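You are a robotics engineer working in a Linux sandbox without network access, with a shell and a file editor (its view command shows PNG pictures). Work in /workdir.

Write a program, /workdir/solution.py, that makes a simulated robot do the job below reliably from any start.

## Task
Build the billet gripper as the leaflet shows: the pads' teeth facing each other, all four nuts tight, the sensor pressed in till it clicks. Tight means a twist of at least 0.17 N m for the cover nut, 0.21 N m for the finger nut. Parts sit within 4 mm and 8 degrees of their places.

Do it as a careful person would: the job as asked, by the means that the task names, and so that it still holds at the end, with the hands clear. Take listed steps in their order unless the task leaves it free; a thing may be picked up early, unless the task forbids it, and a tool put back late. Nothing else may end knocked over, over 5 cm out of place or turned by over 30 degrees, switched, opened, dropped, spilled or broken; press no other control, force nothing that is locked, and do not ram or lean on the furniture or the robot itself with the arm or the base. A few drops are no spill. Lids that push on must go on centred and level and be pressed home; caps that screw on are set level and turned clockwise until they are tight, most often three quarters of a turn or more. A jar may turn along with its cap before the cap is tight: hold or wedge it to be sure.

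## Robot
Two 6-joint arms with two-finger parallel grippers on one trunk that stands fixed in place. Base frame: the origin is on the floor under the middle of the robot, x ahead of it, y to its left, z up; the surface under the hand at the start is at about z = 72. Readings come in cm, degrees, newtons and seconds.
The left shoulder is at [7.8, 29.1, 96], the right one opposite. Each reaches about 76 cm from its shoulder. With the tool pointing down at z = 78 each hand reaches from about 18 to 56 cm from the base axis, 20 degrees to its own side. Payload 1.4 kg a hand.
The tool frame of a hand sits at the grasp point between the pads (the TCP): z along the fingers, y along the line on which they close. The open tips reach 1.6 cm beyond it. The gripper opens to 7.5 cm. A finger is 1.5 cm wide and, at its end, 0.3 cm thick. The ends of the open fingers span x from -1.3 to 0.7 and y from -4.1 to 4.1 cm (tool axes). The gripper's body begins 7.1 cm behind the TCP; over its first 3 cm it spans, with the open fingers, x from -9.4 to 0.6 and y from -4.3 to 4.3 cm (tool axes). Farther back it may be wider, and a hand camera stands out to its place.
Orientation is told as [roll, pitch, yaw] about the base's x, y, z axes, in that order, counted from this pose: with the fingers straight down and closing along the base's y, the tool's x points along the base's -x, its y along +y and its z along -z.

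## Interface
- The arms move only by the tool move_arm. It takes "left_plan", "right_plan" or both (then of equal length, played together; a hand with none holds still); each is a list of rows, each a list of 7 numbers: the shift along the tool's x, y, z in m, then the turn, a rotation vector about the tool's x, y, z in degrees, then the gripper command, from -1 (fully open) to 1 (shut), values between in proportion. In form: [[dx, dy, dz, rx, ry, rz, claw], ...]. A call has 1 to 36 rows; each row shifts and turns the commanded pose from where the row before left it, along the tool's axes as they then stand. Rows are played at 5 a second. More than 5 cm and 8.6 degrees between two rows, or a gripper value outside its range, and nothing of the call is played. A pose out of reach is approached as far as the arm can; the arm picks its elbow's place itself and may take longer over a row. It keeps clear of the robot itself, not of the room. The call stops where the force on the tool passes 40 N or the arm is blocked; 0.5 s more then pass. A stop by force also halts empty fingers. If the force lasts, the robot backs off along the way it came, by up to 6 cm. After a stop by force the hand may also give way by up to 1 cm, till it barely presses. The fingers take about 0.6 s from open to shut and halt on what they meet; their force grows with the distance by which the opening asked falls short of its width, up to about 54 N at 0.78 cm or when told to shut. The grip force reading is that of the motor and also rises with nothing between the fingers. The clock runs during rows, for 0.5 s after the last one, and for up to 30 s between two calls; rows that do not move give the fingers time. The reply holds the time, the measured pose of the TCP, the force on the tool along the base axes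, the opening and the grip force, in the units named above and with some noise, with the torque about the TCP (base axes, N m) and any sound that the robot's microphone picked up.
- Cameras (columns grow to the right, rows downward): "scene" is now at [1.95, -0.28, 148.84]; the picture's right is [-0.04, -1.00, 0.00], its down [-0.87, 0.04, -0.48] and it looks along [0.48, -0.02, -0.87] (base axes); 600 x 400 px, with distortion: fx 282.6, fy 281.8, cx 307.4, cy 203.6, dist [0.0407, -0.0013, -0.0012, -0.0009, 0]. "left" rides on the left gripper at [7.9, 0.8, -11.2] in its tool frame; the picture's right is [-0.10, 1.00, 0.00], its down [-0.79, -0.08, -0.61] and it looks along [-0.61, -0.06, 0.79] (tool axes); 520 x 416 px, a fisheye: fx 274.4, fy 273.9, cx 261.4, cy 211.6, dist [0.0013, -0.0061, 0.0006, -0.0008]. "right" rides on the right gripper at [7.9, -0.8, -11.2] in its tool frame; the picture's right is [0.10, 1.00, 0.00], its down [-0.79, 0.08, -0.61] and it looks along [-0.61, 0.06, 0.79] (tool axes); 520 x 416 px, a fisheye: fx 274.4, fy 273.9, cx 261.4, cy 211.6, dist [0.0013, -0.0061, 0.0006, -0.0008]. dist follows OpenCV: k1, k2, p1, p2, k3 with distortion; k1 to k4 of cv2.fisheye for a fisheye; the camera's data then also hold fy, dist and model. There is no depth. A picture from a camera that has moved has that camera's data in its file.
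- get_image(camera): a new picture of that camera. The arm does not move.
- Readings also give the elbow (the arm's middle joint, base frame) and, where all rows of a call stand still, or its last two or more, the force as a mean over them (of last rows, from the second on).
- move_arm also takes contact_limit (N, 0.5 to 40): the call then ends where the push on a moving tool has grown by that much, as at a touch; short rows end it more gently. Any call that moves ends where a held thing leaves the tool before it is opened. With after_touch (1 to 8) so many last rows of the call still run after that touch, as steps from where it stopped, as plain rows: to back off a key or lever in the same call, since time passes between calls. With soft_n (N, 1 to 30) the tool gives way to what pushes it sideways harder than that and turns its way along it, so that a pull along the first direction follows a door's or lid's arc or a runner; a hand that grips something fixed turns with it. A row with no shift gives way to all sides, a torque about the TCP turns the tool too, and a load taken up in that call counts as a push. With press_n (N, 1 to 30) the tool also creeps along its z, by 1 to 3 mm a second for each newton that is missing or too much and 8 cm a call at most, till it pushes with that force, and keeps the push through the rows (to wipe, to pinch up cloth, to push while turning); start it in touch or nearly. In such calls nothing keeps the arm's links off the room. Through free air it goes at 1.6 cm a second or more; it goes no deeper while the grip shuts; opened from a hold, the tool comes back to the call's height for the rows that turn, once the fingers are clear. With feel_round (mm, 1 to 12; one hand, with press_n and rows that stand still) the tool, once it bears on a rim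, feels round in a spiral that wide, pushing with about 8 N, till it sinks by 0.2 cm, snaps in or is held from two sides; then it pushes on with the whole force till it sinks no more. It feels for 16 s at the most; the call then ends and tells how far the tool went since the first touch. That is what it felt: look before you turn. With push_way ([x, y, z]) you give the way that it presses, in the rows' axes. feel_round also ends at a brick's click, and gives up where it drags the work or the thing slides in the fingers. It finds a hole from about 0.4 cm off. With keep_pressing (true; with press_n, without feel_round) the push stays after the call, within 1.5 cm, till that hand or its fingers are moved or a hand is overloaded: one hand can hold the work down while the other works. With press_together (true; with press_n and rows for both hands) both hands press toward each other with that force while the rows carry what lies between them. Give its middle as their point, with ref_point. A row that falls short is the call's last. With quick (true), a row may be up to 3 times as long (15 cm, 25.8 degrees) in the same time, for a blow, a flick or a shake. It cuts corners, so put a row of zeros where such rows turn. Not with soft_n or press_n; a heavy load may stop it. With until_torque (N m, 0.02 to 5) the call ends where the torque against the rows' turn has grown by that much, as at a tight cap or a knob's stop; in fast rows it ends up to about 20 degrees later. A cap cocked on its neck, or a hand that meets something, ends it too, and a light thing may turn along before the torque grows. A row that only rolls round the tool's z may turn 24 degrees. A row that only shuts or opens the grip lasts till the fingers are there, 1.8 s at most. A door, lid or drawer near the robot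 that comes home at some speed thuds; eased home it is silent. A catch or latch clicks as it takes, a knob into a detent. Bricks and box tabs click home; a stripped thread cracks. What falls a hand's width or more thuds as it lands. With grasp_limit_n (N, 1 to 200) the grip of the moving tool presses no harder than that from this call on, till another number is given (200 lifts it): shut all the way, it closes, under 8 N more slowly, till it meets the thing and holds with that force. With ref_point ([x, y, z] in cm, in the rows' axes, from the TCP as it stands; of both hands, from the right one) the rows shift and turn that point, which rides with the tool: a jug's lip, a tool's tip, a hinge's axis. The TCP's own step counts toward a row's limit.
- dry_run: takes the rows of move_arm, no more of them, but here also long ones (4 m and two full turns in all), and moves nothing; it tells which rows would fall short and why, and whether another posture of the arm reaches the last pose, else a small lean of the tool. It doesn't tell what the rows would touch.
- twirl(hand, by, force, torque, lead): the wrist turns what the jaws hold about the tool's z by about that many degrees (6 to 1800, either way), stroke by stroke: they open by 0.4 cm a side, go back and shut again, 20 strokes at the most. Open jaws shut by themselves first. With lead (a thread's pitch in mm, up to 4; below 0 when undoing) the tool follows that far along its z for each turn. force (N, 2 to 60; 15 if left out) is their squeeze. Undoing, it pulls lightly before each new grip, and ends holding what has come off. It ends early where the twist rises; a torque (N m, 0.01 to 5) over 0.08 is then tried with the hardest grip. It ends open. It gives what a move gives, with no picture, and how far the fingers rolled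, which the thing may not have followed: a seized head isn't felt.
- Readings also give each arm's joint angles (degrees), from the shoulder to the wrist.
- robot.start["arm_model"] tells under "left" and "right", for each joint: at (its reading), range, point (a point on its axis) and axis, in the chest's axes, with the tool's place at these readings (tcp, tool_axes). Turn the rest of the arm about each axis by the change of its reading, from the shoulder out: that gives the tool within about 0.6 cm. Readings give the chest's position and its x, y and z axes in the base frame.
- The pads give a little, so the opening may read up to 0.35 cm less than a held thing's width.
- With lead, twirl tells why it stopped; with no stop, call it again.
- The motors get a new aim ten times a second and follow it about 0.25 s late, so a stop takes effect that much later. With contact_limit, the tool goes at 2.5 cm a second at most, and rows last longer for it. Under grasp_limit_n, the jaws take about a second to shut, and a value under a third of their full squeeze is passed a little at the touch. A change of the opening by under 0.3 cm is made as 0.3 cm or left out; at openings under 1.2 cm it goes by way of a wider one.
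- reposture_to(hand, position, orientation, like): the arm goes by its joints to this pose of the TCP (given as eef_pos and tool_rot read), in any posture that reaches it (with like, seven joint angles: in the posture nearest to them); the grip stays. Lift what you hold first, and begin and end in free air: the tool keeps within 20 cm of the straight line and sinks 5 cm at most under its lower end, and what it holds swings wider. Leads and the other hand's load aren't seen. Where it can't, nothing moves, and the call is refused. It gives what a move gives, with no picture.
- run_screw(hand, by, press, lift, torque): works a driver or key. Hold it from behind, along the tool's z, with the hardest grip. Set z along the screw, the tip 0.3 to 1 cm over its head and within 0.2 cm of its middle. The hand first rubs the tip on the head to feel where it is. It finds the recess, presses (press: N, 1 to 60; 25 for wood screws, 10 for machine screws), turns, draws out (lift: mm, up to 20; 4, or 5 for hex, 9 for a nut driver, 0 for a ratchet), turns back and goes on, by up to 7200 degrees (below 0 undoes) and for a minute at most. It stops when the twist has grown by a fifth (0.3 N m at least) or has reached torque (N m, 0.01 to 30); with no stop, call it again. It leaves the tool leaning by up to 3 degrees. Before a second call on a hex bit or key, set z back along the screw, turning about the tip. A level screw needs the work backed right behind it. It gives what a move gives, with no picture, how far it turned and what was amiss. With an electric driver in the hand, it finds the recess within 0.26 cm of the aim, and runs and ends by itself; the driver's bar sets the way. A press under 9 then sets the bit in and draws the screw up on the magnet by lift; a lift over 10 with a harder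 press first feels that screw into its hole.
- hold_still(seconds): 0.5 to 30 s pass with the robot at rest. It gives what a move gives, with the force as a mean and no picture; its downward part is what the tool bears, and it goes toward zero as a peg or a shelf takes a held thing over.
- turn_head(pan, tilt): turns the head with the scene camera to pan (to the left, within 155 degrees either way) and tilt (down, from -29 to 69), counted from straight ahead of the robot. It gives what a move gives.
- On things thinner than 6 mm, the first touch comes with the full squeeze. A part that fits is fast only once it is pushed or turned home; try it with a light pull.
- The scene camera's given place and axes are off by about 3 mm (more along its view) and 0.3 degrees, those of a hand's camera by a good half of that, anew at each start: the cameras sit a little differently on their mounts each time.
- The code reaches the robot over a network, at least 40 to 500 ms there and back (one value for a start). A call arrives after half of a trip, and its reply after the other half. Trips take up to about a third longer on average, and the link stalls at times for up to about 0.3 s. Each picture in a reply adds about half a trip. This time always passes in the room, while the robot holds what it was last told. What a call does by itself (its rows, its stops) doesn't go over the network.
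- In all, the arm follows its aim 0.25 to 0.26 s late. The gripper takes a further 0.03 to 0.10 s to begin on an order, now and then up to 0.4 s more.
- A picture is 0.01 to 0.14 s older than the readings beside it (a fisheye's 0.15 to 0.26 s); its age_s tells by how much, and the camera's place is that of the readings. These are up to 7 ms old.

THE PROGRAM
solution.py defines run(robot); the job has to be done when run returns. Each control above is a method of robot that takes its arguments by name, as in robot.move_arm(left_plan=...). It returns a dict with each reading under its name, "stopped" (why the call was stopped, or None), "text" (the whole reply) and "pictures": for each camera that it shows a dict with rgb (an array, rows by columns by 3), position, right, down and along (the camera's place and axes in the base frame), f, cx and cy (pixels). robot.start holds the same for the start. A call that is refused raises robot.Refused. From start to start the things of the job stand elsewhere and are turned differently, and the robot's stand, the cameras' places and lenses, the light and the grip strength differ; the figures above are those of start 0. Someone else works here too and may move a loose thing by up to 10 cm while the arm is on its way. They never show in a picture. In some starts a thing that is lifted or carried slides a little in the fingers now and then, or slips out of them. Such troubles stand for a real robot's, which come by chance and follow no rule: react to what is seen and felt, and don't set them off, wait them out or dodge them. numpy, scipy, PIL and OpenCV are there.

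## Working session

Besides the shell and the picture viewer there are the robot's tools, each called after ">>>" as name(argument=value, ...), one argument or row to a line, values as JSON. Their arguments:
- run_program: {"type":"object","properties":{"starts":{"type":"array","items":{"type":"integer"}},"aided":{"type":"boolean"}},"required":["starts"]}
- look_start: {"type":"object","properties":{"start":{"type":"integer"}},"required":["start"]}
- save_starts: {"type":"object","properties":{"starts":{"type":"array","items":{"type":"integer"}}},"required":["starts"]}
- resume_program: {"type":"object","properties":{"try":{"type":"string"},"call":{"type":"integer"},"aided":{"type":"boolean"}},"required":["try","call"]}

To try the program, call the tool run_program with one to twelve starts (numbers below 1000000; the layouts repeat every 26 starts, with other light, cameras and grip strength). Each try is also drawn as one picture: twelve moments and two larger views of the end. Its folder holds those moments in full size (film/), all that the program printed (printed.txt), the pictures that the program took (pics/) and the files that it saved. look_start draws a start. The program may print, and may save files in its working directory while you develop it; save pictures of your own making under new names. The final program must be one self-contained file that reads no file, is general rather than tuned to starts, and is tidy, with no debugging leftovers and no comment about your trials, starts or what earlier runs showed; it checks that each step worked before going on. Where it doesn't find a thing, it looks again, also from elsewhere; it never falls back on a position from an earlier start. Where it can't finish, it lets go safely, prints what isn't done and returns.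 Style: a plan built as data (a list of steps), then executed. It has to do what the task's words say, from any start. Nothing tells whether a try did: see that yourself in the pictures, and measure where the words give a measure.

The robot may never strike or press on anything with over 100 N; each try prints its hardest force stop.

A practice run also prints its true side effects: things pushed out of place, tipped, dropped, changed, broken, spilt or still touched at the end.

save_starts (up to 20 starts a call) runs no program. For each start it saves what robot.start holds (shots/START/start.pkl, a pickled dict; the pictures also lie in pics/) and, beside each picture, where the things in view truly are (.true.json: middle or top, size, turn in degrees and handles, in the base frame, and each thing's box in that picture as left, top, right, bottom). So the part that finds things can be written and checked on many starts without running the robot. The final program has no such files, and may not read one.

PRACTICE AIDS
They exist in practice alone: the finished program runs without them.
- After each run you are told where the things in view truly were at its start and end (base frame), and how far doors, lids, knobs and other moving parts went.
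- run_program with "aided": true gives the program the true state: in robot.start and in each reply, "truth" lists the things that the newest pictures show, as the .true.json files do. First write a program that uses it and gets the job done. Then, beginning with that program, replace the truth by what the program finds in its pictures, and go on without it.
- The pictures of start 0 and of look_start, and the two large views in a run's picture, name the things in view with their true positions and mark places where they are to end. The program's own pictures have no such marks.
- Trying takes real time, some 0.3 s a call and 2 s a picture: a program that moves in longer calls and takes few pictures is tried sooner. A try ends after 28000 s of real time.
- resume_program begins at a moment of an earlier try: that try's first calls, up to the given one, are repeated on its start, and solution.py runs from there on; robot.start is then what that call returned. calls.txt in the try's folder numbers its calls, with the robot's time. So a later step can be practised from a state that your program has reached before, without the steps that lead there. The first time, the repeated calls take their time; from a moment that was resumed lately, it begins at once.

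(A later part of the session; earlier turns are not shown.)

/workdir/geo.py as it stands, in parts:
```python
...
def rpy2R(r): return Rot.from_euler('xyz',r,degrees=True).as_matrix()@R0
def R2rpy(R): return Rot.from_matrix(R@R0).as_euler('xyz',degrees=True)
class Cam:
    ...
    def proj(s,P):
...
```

>>> run_program(
  starts=[0],
  aided=true,
)

```text
start 0: the program ran to its end; ended at 47 s after 55 calls; force stops 0; side effects: none; picture: runs/004_start0/film.png
truly, at the start (base frame, cm): wedge piston middle [43.3, 30.2, 75.4], turned 148.0 degrees; cover plate middle [57.0, 30.2, 72.5], turned -58.0 degrees; jaw slider middle [47.1, -27.3, 74.8], turned -29.0 degrees; gripper finger middle [39.0, 17.6, 72.8], turned 94.0 degrees; toothed pad middle [33.6, -4.4, 72.8], turned -162.0 degrees; jaw slider middle [72.5, -29.4, 74.8], turned -133.0 degrees; gripper finger middle [40.1, 24.7, 72.8], turned -99.0 degrees; toothed pad middle [56.7, -36.6, 72.8], turned -154.0 degrees; cover nut middle [62.9, -18.6, 72.7], turned 8.0 degrees; finger nut middle [29.8, -33.5, 72.7], turned 145.0 degrees; cover nut middle [34.5, 11.5, 72.7], turned -35.0 degrees; finger nut middle [35.8, -32.0, 72.7], turned 116.0 degrees; jaw sensor middle [28.8, -19.5, 72.8], turned -141.0 degrees; short billet middle [39.8, -57.5, 73.6], turned -87.0 degrees; short billet middle [39.8, -66.0, 73.6], turned -94.0 degrees; short billet middle [52.8, -57.5, 73.6], turned 88.0 degrees
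truly, at the end (base frame, cm): wedge piston middle [43.3, 30.2, 75.4], turned 148.0 degrees; cover plate middle [57.0, 30.2, 72.5], turned -58.0 degrees; jaw slider middle [47.1, -27.3, 74.8], turned -29.0 degrees; gripper finger middle [39.0, 17.6, 72.8], turned 94.0 degrees; toothed pad middle [34.7, 1.5, 72.8], turned -165.0 degrees; jaw slider middle [72.5, -29.4, 74.8], turned -133.0 degrees; gripper finger middle [40.1, 24.7, 72.8], turned -99.0 degrees; toothed pad middle [56.7, -36.6, 72.8], turned -154.0 degrees; cover nut middle [62.9, -18.6, 72.7], turned 8.0 degrees; finger nut middle [29.8, -33.5, 72.7], turned 145.0 degrees; cover nut middle [34.5, 11.5, 72.7], turned -35.0 degrees; finger nut middle [35.8, -32.0, 72.7], turned 116.0 degrees; jaw sensor middle [28.8, -19.5, 72.8], turned -141.0 degrees; short billet middle [39.8, -57.5, 73.6], turned -87.0 degrees; short billet middle [52.8, -57.5, 73.6], turned 88.0 degrees; short billet middle [39.8, -66.0, 73.6], turned -94.0 degrees
0.1] [-5.8, 2.3, -0.1] [18.4, 64.0, 0.0, 38.4, 88.1, 86.8, 17.9] None 15.7 []
GO left [42. -5. 84.] [0, 30, 0] -> [41.79, 9.3, 83.37] [0.6, 11.7, -0.1] [8.0, -2.7, -0.5] [25.7, 59.1, 0.0, 52.8, 79.0, 85.5, 25.1] None 17.0 []
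GO left [40. 21. 84.] [0, 0, 0] -> [39.82, 34.71, 82.7] [-0.1, -18.1, 0.2] [6.0, 0.6, -0.6] [-8.3, 17.8, 0.0, 120.2, 24.0, 87.4, -7.6] None 19.8 []
GO left [38. 21. 80.] [0, 20, 0] -> [39.33, 35.13, 78.85] [-0.4, 0.3, 0.2] [-2.4, -0.3, 0.6] [-7.9, 36.1, 0.0, 102.7, 41.5, 89.7, -7.7] None 21.2 []
GO left [44. 26. 85.] [0, 0, 0] -> [43.16, 39.67, 84.88] [-0.3, -17.8, 0.4] [6.9, 0.1, 0.3] [-15.1, 23.8, 0.0, 105.9, 33.1, 85.3, -14.0] None 22.7 []
GO left [56. 30. 82.] [0, 0, 0] -> [55.71, 43.7, 86.72] [0.2, -19.3, 0.3] [-8.5, -2.7, -2.6] [-15.7, 51.6, 0.0, 55.6, 54.1, 85.1, -14.6] None 24.5 []
GO left [54. 30. 82.] [0, 25, 0] -> [54.4, 43.8, 85.48] [-0.8, -7.3, 0.4] [2.7, 0.7, -1.2] [-15.5, 72.5, 0.0, 17.6, 83.1, 87.4, -15.0] None 25.8 []
GO left [35. 25. 97.] [0, 0, 0] -> [30.92, 39.05, 88.0] [-0.2, -33.7, 0.3] [3.8, 1.2, -0.5] [-25.1, -16.0, 0.0, 145.0, 19.9, 76.3, -21.1] None 28.4 []
GO right [ 47. -30.  85.] [0, 0, 0] -> [46.77, -30.39, 85.24] [0.0, -0.5, 0.1] [-8.7, -1.5, -0.6] [-0.5, 44.1, 0.0, 72.5, 62.8, 90.0, -0.6] None 31.2 []
GO right [ 48. -30.  81.] [0, 0, 0] -> [47.66, -30.32, 81.29] [0.0, 0.2, 0.1] [-4.5, -0.9, 2.1] [-0.4, 49.8, 0.0, 71.9, 58.6, 90.1, -0.5] None 32.3 []
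GO right [ 46. -30.  82.] [0, 30, 0] -> [46.8, -30.22, 81.85] [0.0, 15.9, 0.2] [-12.3, -1.4, 0.2] [-0.2, 68.0, 0.0, 40.6, 87.3, 90.1, -0.4] None 33.7 []
GO right [ 57. -36.  79.] [0, 0, 0] -> [57.8, -35.82, 80.48] [-0.1, -12.2, -0.3] [10.6, -0.7, -1.0] [-6.3, 66.2, 0.0, 41.7, 60.0, 88.9, -5.8] None 35.6 []
GO right [ 50. -30.  88.] [0, 0, 0] -> [49.39, -30.17, 87.78] [0.2, -13.1, 0.3] [5.6, -0.4, 0.6] [-0.3, 36.1, 0.0, 79.5, 51.3, 89.7, -0.6] None 37.4 []
GO right [ 33. -32.  80.] [0, 0, 0] -> [34.45, -31.9, 76.32] [-0.3, -12.7, 0.0] [2.8, 0.4, -1.3] [-3.5, 21.9, 0.0, 133.4, 12.0, 89.5, -3.5] None 39.6 []
GO right [ 29. -20.  78.] [0, 0, 0] -> [31.13, -19.91, 73.96] [0.3, -13.4, 0.2] [0.3, -1.1, 0.9] [21.4, 24.4, 0.0, 138.6, 4.4, 94.6, 20.6] None 41.5 []
GO right [33. -4. 78.] [0, 0, 0] -> [34.92, -4.36, 74.87] [-0.4, -13.4, 0.4] [-3.8, -4.4, 1.8] [41.2, 40.1, 0.0, 105.6, 24.3, 99.0, 40.1] None 43.5 []
GO right [ 30. -30.  95.] [0, 0, 0] -> [27.9, -29.93, 90.06] [-0.6, -12.7, 0.1] [-0.9, 1.7, -2.1] [0.6, -11.4, 0.0, 132.2, 46.4, 90.7, 0.5] None 46.7 []
taken
```

```bash
cd /workdir; ls runs/004_start0 runs/004_start0/pics | head -70; cut -c1-420 runs/004_start0/printed.txt | head -90; head -20 runs/004_start0/calls.txt
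```

```text
runs/004_start0:
calls.txt
film
film.png
pics
printed.txt
solution.py

runs/004_start0/pics:
000_left.json
000_left.png
000_right.json
000_right.png
000_scene.json
000_scene.png
002_left.json
002_left.png
004_left.json
004_left.png
006_left.json
006_left.png
009_left.json
009_left.png
011_left.json
011_left.png
013_left.json
013_left.png
015_left.json
015_left.png
018_left.json
018_left.png
020_left.json
020_left.png
022_left.json
022_left.png
024_left.json
024_left.png
027_left.json
027_left.png
029_left.json
029_left.png
031_left.json
031_left.png
034_left.json
034_left.png
036_left.json
036_left.png
038_left.json
038_left.png
041_left.json
041_left.png
043_right.json
043_right.png
045_right.json
045_right.png
048_right.json
048_right.png
050_right.json
050_right.png
052_right.json
052_right.png
055_right.json
055_right.png
057_right.json
057_right.png
059_right.json
059_right.png
062_right.json
062_right.png
063_scene.json
/workdir/runs/004_start0 ['.link', 'solution.py', 'printed.txt', 'pics'] 3.13.15 (main, Aug  5 2026, 12:25:43) [GCC 15.3.0] True 2
['Refused', 'start']
GO left [45. 10. 97.] [0, -30, 0] -> [44.51, 10.38, 97.18] [-0.4, -29.7, 0.8] [-5.5, 3.1, -2.8] [29.8, 19.6, 0.0, 85.2, 48.9, 104.3, 27.2] None 2.0 []
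time: 2.0
left_eef_pos: [44.51, 10.38, 97.18]
left_tool_rot: [-0.4, -29.7, 0.8]
left_force: [-5.5, 3.1, -2.8]
left_torque: [-0.07, 0.08, 0.02]
left_opening: 7.5
left_gripper_force: 0.0
left_joint angles: [29.8, 19.6, 0.0, 85.2, 48.9, 104.3, 27.2]
left_elbow: [15.4, 24.6, 120.9]
right_eef_pos: [27.35, -44.56, 97.09]
right_tool_rot: [-0.8, 0.2, -0.3]
right_force: [0.3, 0.3, 0.1]
right_torque: [0.02, 0.03, 0.0]
right_opening: 7.5
right_gripper_force: 0.1
right_joint angles: [-29.1, 5.0, 0.0, 101.5, 73.3, 90.8, -28.8]
right_elbow: [9.79, -32.12, 122.3]
left joints allow a turn about the tool's z of: [150.0, -90.0]
chest position: [0.01, 0.0, 96.01]
chest axes: [[1.0, 0.0, 0.0], [0.0, 1.0, 0.0], [0.0, 0.0, 1.0]]
head pan, tilt: [-2.5, 61.0]
dict_keys(['stopped', 'text', 'time', 'left_eef_pos', 'left_tool_rot', 'left_force', 'left_torque', 'left_opening', 'left_gripper_force', 'left_joint angles', 'left_elbow', 'right_eef_pos', 'right_tool_rot', 'right_force', 'right_torque', 'right_opening', 'right_gripper_force', 'right_joint angles', 'right_elbow', "left joints allow a turn about the tool's z of", 'chest position', 'chest axes', 'head pan, tilt', 'tru
taken
dict_keys(['stopped', 'text', 'taken', 'truth', 'pictures'])
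[{'name': 'wedge piston', 'centre': [43.3, 30.2, 75.4], 'size': [2.5, 2.5, 6.8], 'yaw': 148.0, 'tilt': 0, 'foot_top_z': [72.0, 78.8]}, {'name': 'cover plate', 'centre': [57.0, 30.2, 72.5], 'size': [20.0, 5.6, 1.0], 'yaw': -58.0, 'tilt': 0, 'foot_top_z': [72.0, 73.0]}, {'name': 'jaw slider', 'centre': [47.1, -27.3, 74.8], 'size': [4.9, 2.5, 5.6], 'yaw': -29.0, 'tilt': 0, 'foot_top_z': [72.0, 77.6]}, {'name': 'gripper 
GO left [58.  8. 97.] [0, -35, 0] -> [57.87, 7.77, 97.68] [-0.7, -35.8, 0.5] [-8.0, 4.0, -2.7] [25.8, 51.5, 0.0, 34.9, 60.5, 104.3, 21.7] None 3.8 []
GO left [62.  6. 92.] [0, -35, 0] -> [59.94, 6.76, 95.98] [-1.2, -36.7, 0.8] [-1.2, 0.6, -0.5] [25.8, 63.3, 0.0, 16.7, 65.9, 104.4, 21.8] None 4.8 []
GO left [62. -4. 92.] [0, -35, 0] -> [59.81, 6.7, 94.61] [-0.4, -35.3, 0.2] [-2.3, 1.1, 0.0] [25.9, 64.5, 0.0, 16.8, 66.1, 104.4, 21.8] None 5.7 []
GO left [62. -4. 84.] [0, -35, 0] -> [59.88, 6.76, 86.06] [-0.1, -34.9, 0.1] [10.0, -5.7, 0.2] [25.8, 57.3, 0.0, 50.5, 40.1, 104.4, 21.8] None 7.1 []
GO left [62.  6. 84.] [0, -35, 0] -> [59.89, 16.86, 85.59] [0.3, -34.3, 0.1] [7.0, -2.8, 0.1] [15.4, 47.2, 0.0, 70.2, 29.4, 99.0, 12.9] None 8.6 []
GO left [50.  0. 88.] [0, 0, 0] -> [47.85, 11.39, 91.0] [0.0, -1.5, 0.0] [0.9, -0.3, 1.3] [22.1, 59.3, 0.0, 31.6, 87.8, 90.5, 22.0] None 10.4 []
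GO left [49.  0. 82.] [0, 0, 0] -> [46.89, 11.34, 83.57] [0.6, 0.6, -0.2] [7.0, -3.1, -0.1] [22.5, 57.3, 0.0, 52.7, 70.8, 90.3, 22.3] None 11.6 []
GO left [49. -6. 82.] [0, 0, 0] -> [47.08, 5.29, 84.82] [-0.1, -0.8, -0.2] [-9.0, 4.7, -0.9] [28.6, 67.5, 0.0, 30.0, 81.8, 90.3, 28.4] None 12.9 []
GO left [49.  5. 82.] [0, 0, 0] -> [46.7, 15.92, 83.6] [0.5, 0.6, 0.0] [7.9, -3.2, 0.2] [17.5, 51.9, 0.0, 62.6, 66.2, 90.3, 17.5] None 14.5 []
GO left [46.  0. 84.] [0, 30, 0] -> [45.62, 14.45, 85.46] [0.2, 10.8, -0.1] [-5.8, 2.3, -0.1] [18.4, 64.0, 0.0, 38.4, 88.1, 86.8, 17.9] None 15.7 []
GO left [42. -5. 84.] [0, 30, 0] -> [41.79, 9.3, 83.37] [0.6, 11.7, -0.1] [8.0, -2.7, -0.5] [25.7, 59.1, 0.0, 52.8, 79.0, 85.5, 25.1] None 17.0 []
GO left [40. 21. 84.] [0, 0, 0] -> [39.82, 34.71, 82.7] [-0.1, -18.1, 0.2] [6.0, 0.6, -0.6] [-8.3, 17.8, 0.0, 120.2, 24.0, 87.4, -7.6] None 19.8 []
GO left [38. 21. 80.] [0, 20, 0] -> [39.33, 35.13, 78.85] [-0.4, 0.3, 0.2] [-2.4, -0.3, 0.6] [-7.9, 36.1, 0.0, 102.7, 41.5, 89.7, -7.7] None 21.2 []
GO left [44. 26. 85.] [0, 0, 0] -> [43.16, 39.67, 84.88] [-0.3, -17.8, 0.4] [6.9, 0.1, 0.3] [-15.1, 23.8, 0.0, 105.9, 33.1, 85.3, -14.0] None 22.7 []
GO left [56. 30. 82.] [0, 0, 0] -> [55.71, 43.7, 86.72] [0.2, -19.3, 0.3] [-8.5, -2.7, -2.6] [-15.7, 51.6, 0.0, 55.6, 54.1, 85.1, -14.6] None 24.5 []
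GO left [54. 30. 82.] [0, 25, 0] -> [54.4, 43.8, 85.48] [-0.8, -7.3, 0.4] [2.7, 0.7, -1.2] [-15.5, 72.5, 0.0, 17.6, 83.1, 87.4, -15.0] None 25.8 []
GO left [35. 25. 97.] [0, 0, 0] -> [30.92, 39.05, 88.0] [-0.2, -33.7, 0.3] [3.8, 1.2, -0.5] [-25.1, -16.0, 0.0, 145.0, 19.9, 76.3, -21.1] None 28.4 []
GO right [ 47. -30.  85.] [0, 0, 0] -> [46.77, -30.39, 85.24] [0.0, -0.5, 0.1] [-8.7, -1.5, -0.6] [-0.5, 44.1, 0.0, 72.5, 62.8, 90.0, -0.6] None 31.2 []
GO right [ 48. -30.  81.] [0, 0, 0] -> [47.66, -30.32, 81.29] [0.0, 0.2, 0.1] [-4.5, -0.9, 2.1] [-0.4, 49.8, 0.0, 71.9, 58.6, 90.1, -0.5] None 32.3 []
GO right [ 46. -30.  82.] [0, 30, 0] -> [46.8, -30.22, 81.85] [0.0, 15.9, 0.2] [-12.3, -1.4, 0.2] [-0.2, 68.0, 0.0, 40.6, 87.3, 90.1, -0.4] None 33.7 []
GO right [ 57. -36.  79.] [0, 0, 0] -> [57.8, -35.82, 80.48] [-0.1, -12.2, -0.3] [10.6, -0.7, -1.0] [-6.3, 66.2, 0.0, 41.7, 60.0, 88.9, -5.8] None 35.6 []
GO right [ 50. -30.  88.] [0, 0, 0] -> [49.39, -30.17, 87.78] [0.2, -13.1, 0.3] [5.6, -0.4, 0.6] [-0.3, 36.1, 0.0, 79.5, 51.3, 89.7, -0.6] None 37.4 []
GO right [ 33. -32.  80.] [0, 0, 0] -> [34.45, -31.9, 76.32] [-0.3, -12.7, 0.0] [2.8, 0.4, -1.3] [-3.5, 21.9, 0.0, 133.4, 12.0, 89.5, -3.5] None 39.6 []
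GO right [ 29. -20.  78.] [0, 0, 0] -> [31.13, -19.91, 73.96] [0.3, -13.4, 0.2] [0.3, -1.1, 0.9] [21.4, 24.4, 0.0, 138.6, 4.4, 94.6, 20.6] None 41.5 []
GO right [33. -4. 78.] [0, 0, 0] -> [34.92, -4.36, 74.87] [-0.4, -13.4, 0.4] [-3.8, -4.4, 1.8] [41.2, 40.1, 0.0, 105.6, 24.3, 99.0, 40.1] None 43.5 []
GO right [ 30. -30.  95.] [0, 0, 0] -> [27.9, -29.93, 90.06] [-0.6, -12.7, 0.1] [-0.9, 1.7, -2.1] [0.6, -11.4, 0.0, 132.2, 46.4, 90.7, 0.5] None 46.7 []
taken
1 2.0 s move_arm
2 2.0 s get_image
3 3.8 s move_arm
4 3.9 s get_image
5 4.8 s move_arm
6 4.9 s get_image
7 5.7 s move_arm
8 5.7 s get_image
9 7.1 s move_arm
10 7.2 s get_image
11 8.6 s move_arm
12 8.6 s get_image
13 10.4 s move_arm
14 10.4 s get_image
15 11.6 s move_arm
16 11.7 s get_image
17 12.9 s move_arm
18 12.9 s get_image
19 14.5 s move_arm
20 14.6 s get_image
```

```bash
cd /workdir; cat > mont.py <<'E'
import cv2, numpy as np, sys, glob
def mont(files,out,cols=3,scale=1.0,gain=1.0,rot=False,crop=None):
    ims=[]
    for f in files:
        im=cv2.imread(f) if isinstance(f,str) else f
        if crop: im=im[crop[1]:crop[3],crop[0]:crop[2]]
        if rot: im=im[::-1,::-1].copy()
        im=cv2.resize(im,None,fx=scale,fy=scale,interpolation=cv2.INTER_CUBIC if scale>1 else cv2.INTER_AREA)
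        if gain!=1: im=np.clip(255*(im/255.*gain)**0.8,0,255).astype(np.uint8)
        if isinstance(f,str): cv2.putText(im,f.split('/')[-1][:-4],(4,14),0,0.5,(0,255,255),1)
        ims.append(im)
    h=max(i.shape[0] for i in ims); w=max(i.shape[1] for i in ims)
    ims=[cv2.copyMakeBorder(i,0,h-i.shape[0],0,w-i.shape[1],0) for i in ims]
    while len(ims)%cols: ims.append(np.zeros_like(ims[0]))
    cv2.imwrite(out,np.vstack([np.hstack(ims[i:i+cols]) for i in range(0,len(ims),cols)]))
E
python3 -c "
from mont import *
f=sorted(glob.glob('runs/004_start0/pics/*_left.png'))[1:]
mont(f[:9],'v/a.png',rot=True,gain=1.3)
f=f[9:]+sorted(glob.glob('runs/004_start0/pics/*_right.png'))[1:]
mont(f[3:6]+f[9:18],'v/b.png',rot=True,gain=1.3)
"
```

```text
(no output)
```

View /workdir/v/a.png

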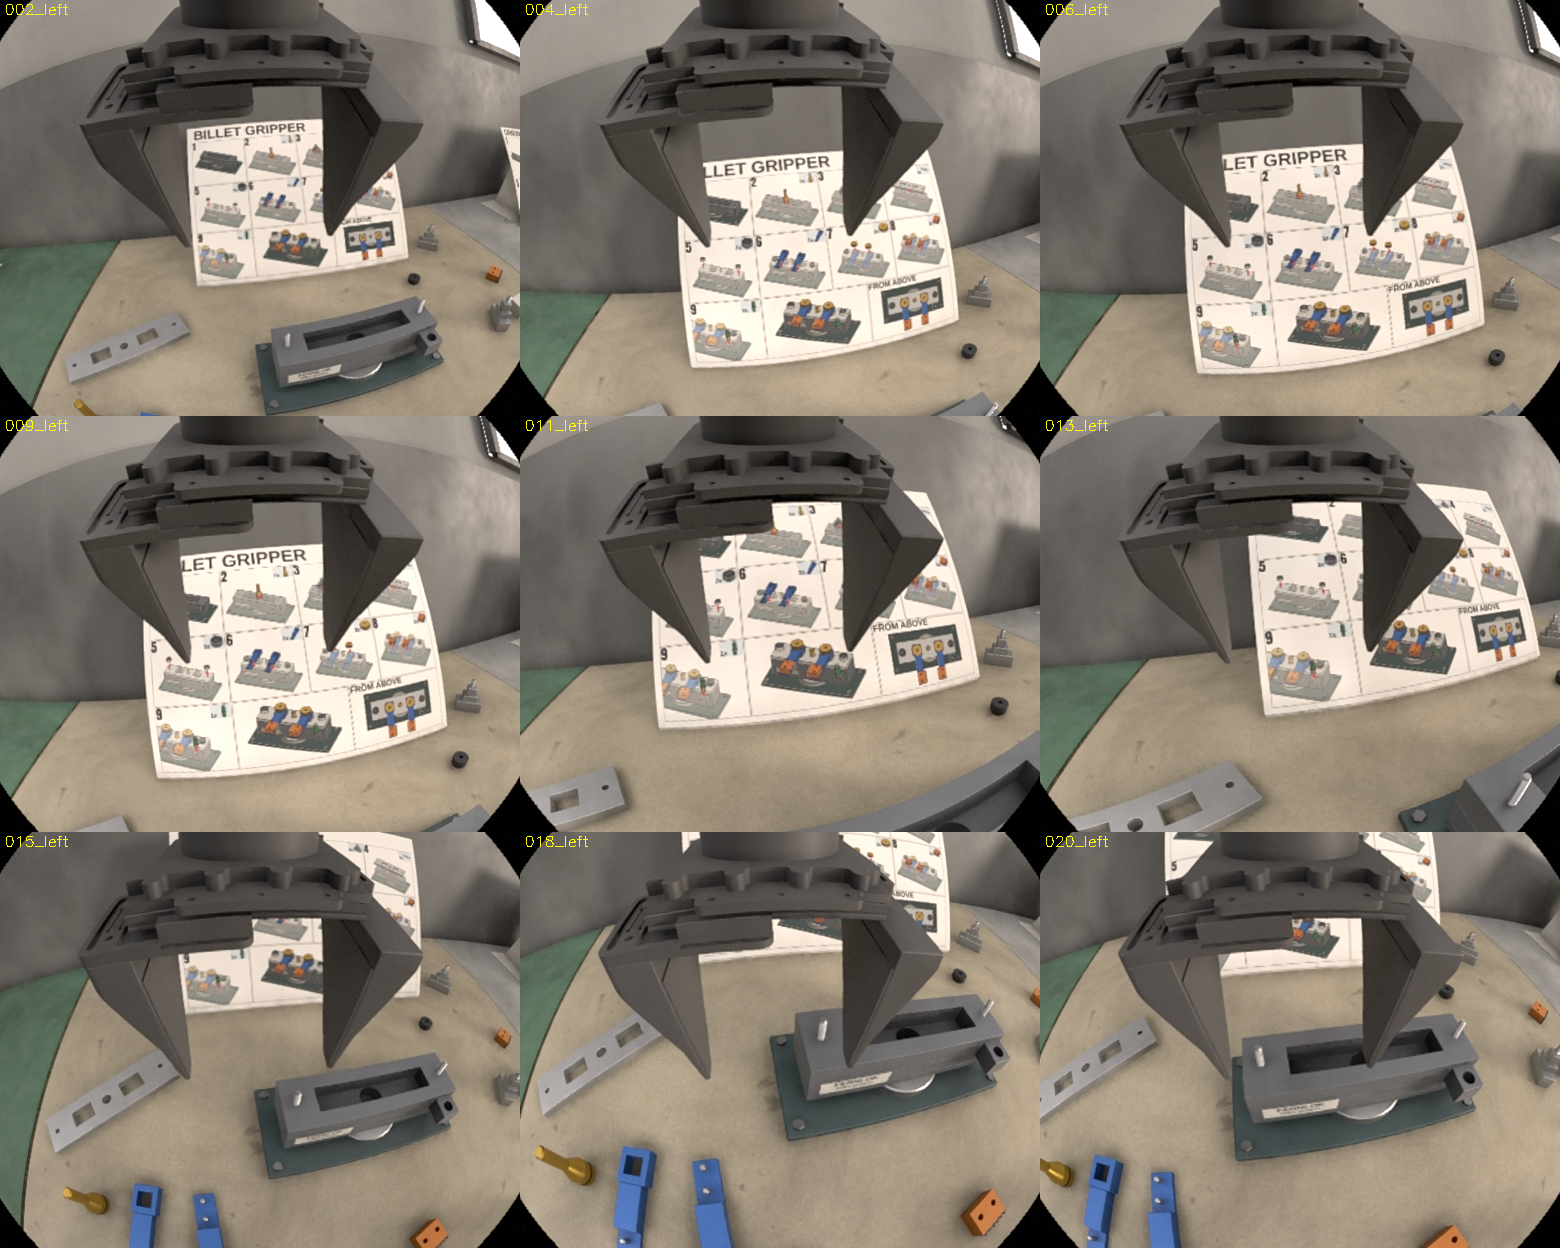

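View /workdir/v/b.png

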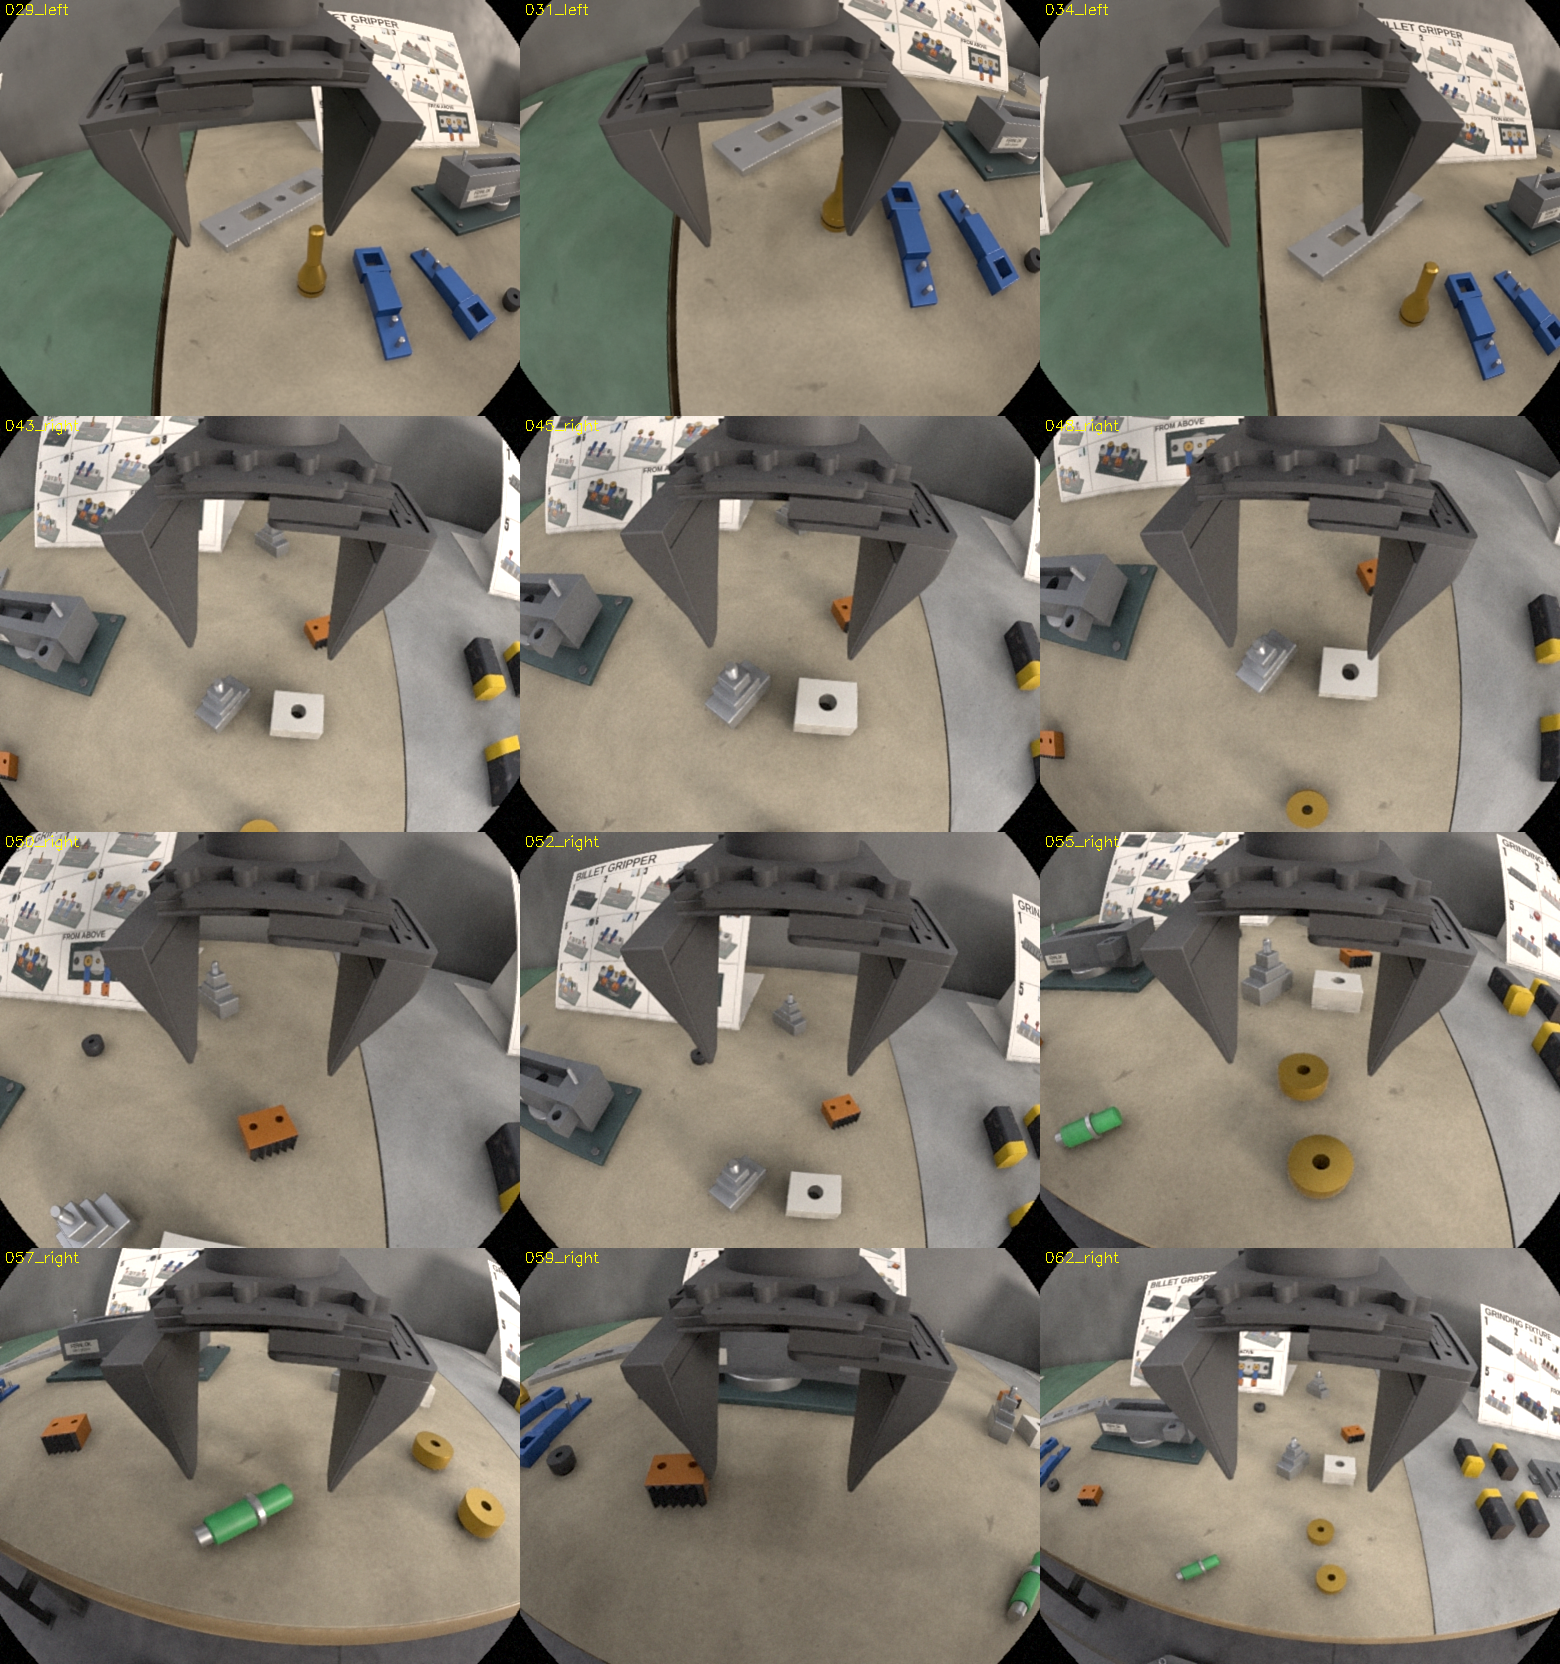

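```bash
cd /workdir; python3 -c "
from mont import *
a=cv2.imread('runs/004_start0/pics/011_left.png')[::-1,::-1][160:320,130:470]
b=cv2.imread('runs/004_start0/pics/009_left.png')[::-1,::-1][120:280,130:470]
mont([b,a],'v/a.png',cols=1,scale=4.5)
"
```

```text
(no output)
```

View /workdir/v/a.png

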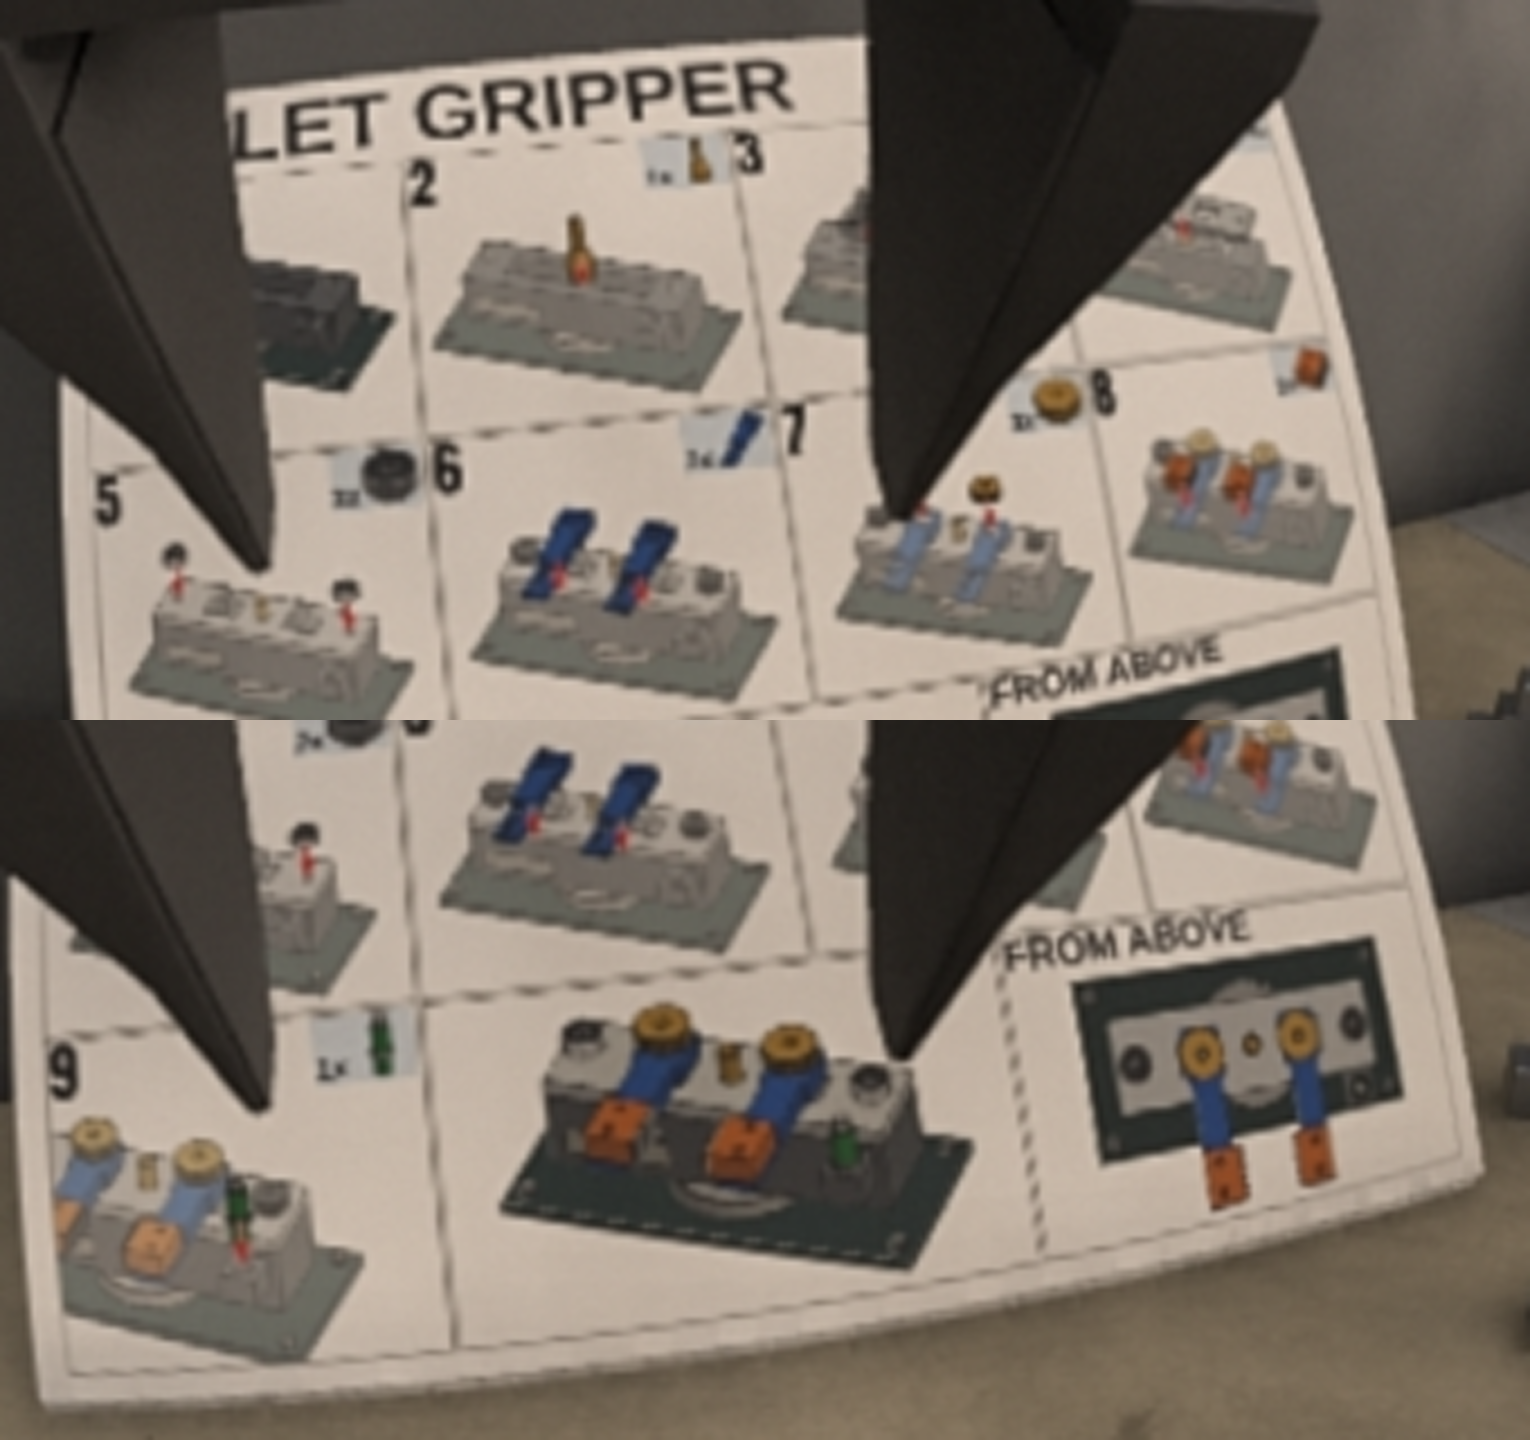

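```bash
cd /workdir; cat > kin.py <<'E'
import numpy as np
from geo import *
def rotv(v): return Rot.from_rotvec(v).as_matrix()
IDX=[0,1,3,4,5,6]
class Arm:
    def __init__(s,start,h):
        m=start['arm_model'][h]; s.h=h
        s.at=np.array(m['at'])[IDX]; s.rng=np.array(m['range'])[IDX]
        c=np.array(start['chest position']); A=np.array(start['chest axes']).T
        s.pt=np.array(m['point'])[IDX]@A.T+c; ax=np.array(m['axis'])[IDX]@A.T; s.ax=ax/np.linalg.norm(ax,axis=1)[:,None]
        s.tcp=A@np.array(m['tcp'])+c; u,_,v=np.linalg.svd(A@np.array(m['tool_axes']).T); s.R=u@v
    def chain(s,q):
        R=np.eye(3); t=np.zeros(3); P=[];A=[]
        for i in range(6):
            P.append(R@s.pt[i]+t);A.append(R@s.ax[i])
            Ri=rotv(s.ax[i]*np.radians(q[i]-s.at[i])); t=t+R@(s.pt[i]-Ri@s.pt[i]); R=R@Ri
        return R@s.tcp+t,R@s.R,np.array(P),np.array(A)
    def fk(s,q): return s.chain(q)[:2]
    def jac(s,q):
        p,R,P,A=s.chain(q); return np.vstack([np.cross(A,p-P).T,A.T])
    def ik(s,p,R,q0,it=30):
        q=np.array(q0,float)
        for _ in range(it):
            pp,RR,P,A=s.chain(q); J=np.vstack([np.cross(A,pp-P).T,A.T*20])
            e=np.r_[p-pp,20*Rot.from_matrix(R@RR.T).as_rotvec()]
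            if np.linalg.norm(e)<1e-4: break
            d=np.degrees(np.linalg.solve(J.T@J+1e-3*np.eye(6),J.T@e)); q+=d*min(1,20/np.abs(d).max())
        return q,np.linalg.norm(e)
E
python3 -c "
from kin import *
import pickle
np.set_printoptions(precision=3,suppress=True,linewidth=150)
for i in (0,1,10):
  s=pickle.load(open(f'shots/{i}/start.pkl','rb'))
  for h in('left','right'):
    a=Arm(s,h); p,R,P,A=a.chain([0,0,90,90,90,0]); print(h,p,R2rpy(R)); 
    if i==0: print(np.c_[P,A])
    c=Cam(s['pictures'][h]); Rt=rpy2R(s[h+'_tool_rot']); print('cam',a.R.T@(c.p-a.tcp),(a.R.T@c.R).T.ravel())
"
python3 -c "
from mont import *
mont([f'shots/{i}/pics/000_scene.png' for i in range(6,26)],'v/a.png',cols=4,scale=0.75,gain=1.2,crop=(40,0,580,330))
"
```

```text
left [ 28.109  30.    104.378] [-0.004  0.     0.   ]
[[  6.01   30.     91.92    0.      0.     -1.   ]
 [  8.005  29.997  96.01   -0.      1.      0.   ]
 [  8.008  29.992 122.413  -0.      1.     -0.   ]
 [ 32.512  30.002 128.408  -0.      1.     -0.   ]
 [ 36.457  30.001 121.012   1.      0.      0.   ]
 [ 32.511  29.998 117.478   0.      0.      1.   ]]
cam [  7.913   0.819 -11.262] [-0.097  0.995  0.001 -0.787 -0.076 -0.612 -0.609 -0.06   0.791]
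right [ 28.107 -30.    104.375] [ 0.005 -0.002  0.004]
[[  6.01  -30.     91.92    0.      0.      1.   ]
 [  8.011 -29.998  96.01   -0.      1.      0.   ]
 [  8.01  -29.996 122.411  -0.      1.      0.   ]
 [ 32.509 -29.999 128.411  -0.      1.     -0.   ]
 [ 36.46  -29.996 121.005  -1.     -0.     -0.   ]
 [ 32.505 -29.999 117.48    0.      0.     -1.   ]]
cam [  7.892  -0.882 -11.234] [ 0.098  0.995  0.001 -0.787  0.078 -0.612 -0.609  0.059  0.791]
left [ 28.12   30.017 104.365] [0.003 0.003 0.001]
cam [  7.972   0.738 -11.296] [-0.097  0.995  0.    -0.786 -0.077 -0.613 -0.61  -0.06   0.79 ]
right [ 28.127 -29.994 104.375] [-0.005 -0.007 -0.002]
cam [  7.807  -0.81  -11.223] [ 0.098  0.995  0.    -0.786  0.077 -0.613 -0.61   0.06   0.79 ]
left [ 28.106  29.996 104.35 ] [-0.001  0.002  0.007]
cam [  7.951   0.821 -11.311] [-0.098  0.995 -0.001 -0.787 -0.078 -0.612 -0.61  -0.059  0.791]
right [ 28.111 -30.013 104.354] [ 0.001  0.004 -0.003]
cam [  7.833  -0.857 -11.242] [ 0.097  0.995 -0.001 -0.787  0.077 -0.612 -0.609  0.06   0.791]
```

View /workdir/v/a.png

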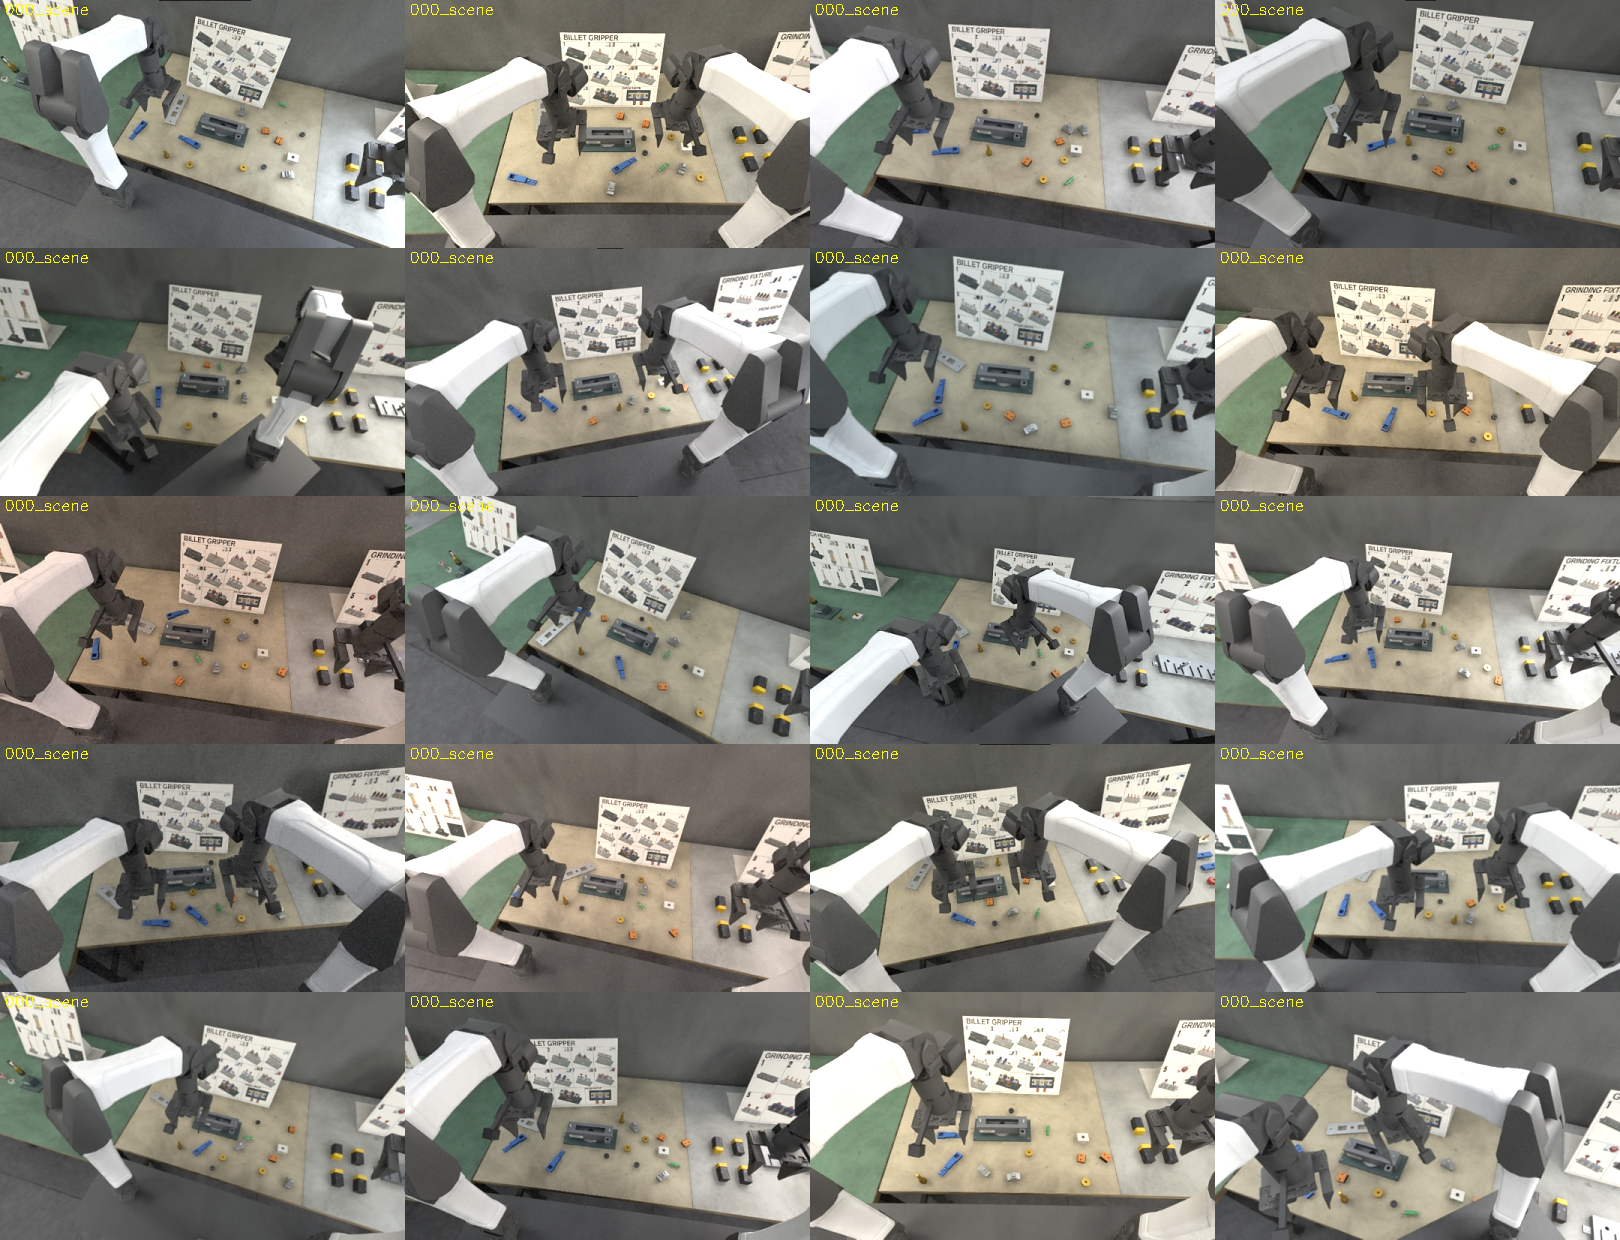

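```bash
cd /workdir; python3 -c "
from mont import *
from geo import *
ims=[]
for i in range(26):
    c=Cam(json.load(open(f'shots/{i}/pics/000_scene.json'))); im=cv2.imread(f'shots/{i}/pics/000_scene.png')
    X,Y=np.meshgrid(np.arange(85,5,-1/3.),np.arange(60,-70,-1/3.),indexing='ij')
    uv=c.proj(np.stack([X,Y,X*0+72.3],-1)).astype(np.float32)
    t=cv2.remap(im,uv[...,0],uv[...,1],cv2.INTER_CUBIC)
    for y in(30,-30):
        cv2.circle(t,(int((60-y)*3),int((85-6)*3)),53*3,(0,0,255),1)
    cv2.putText(t,str(i),(4,14),0,0.5,(0,255,255),1)
    ims.append(t)
mont(ims,'v/a.png',cols=4,gain=1.2)
"
```

```text
(no output)
```

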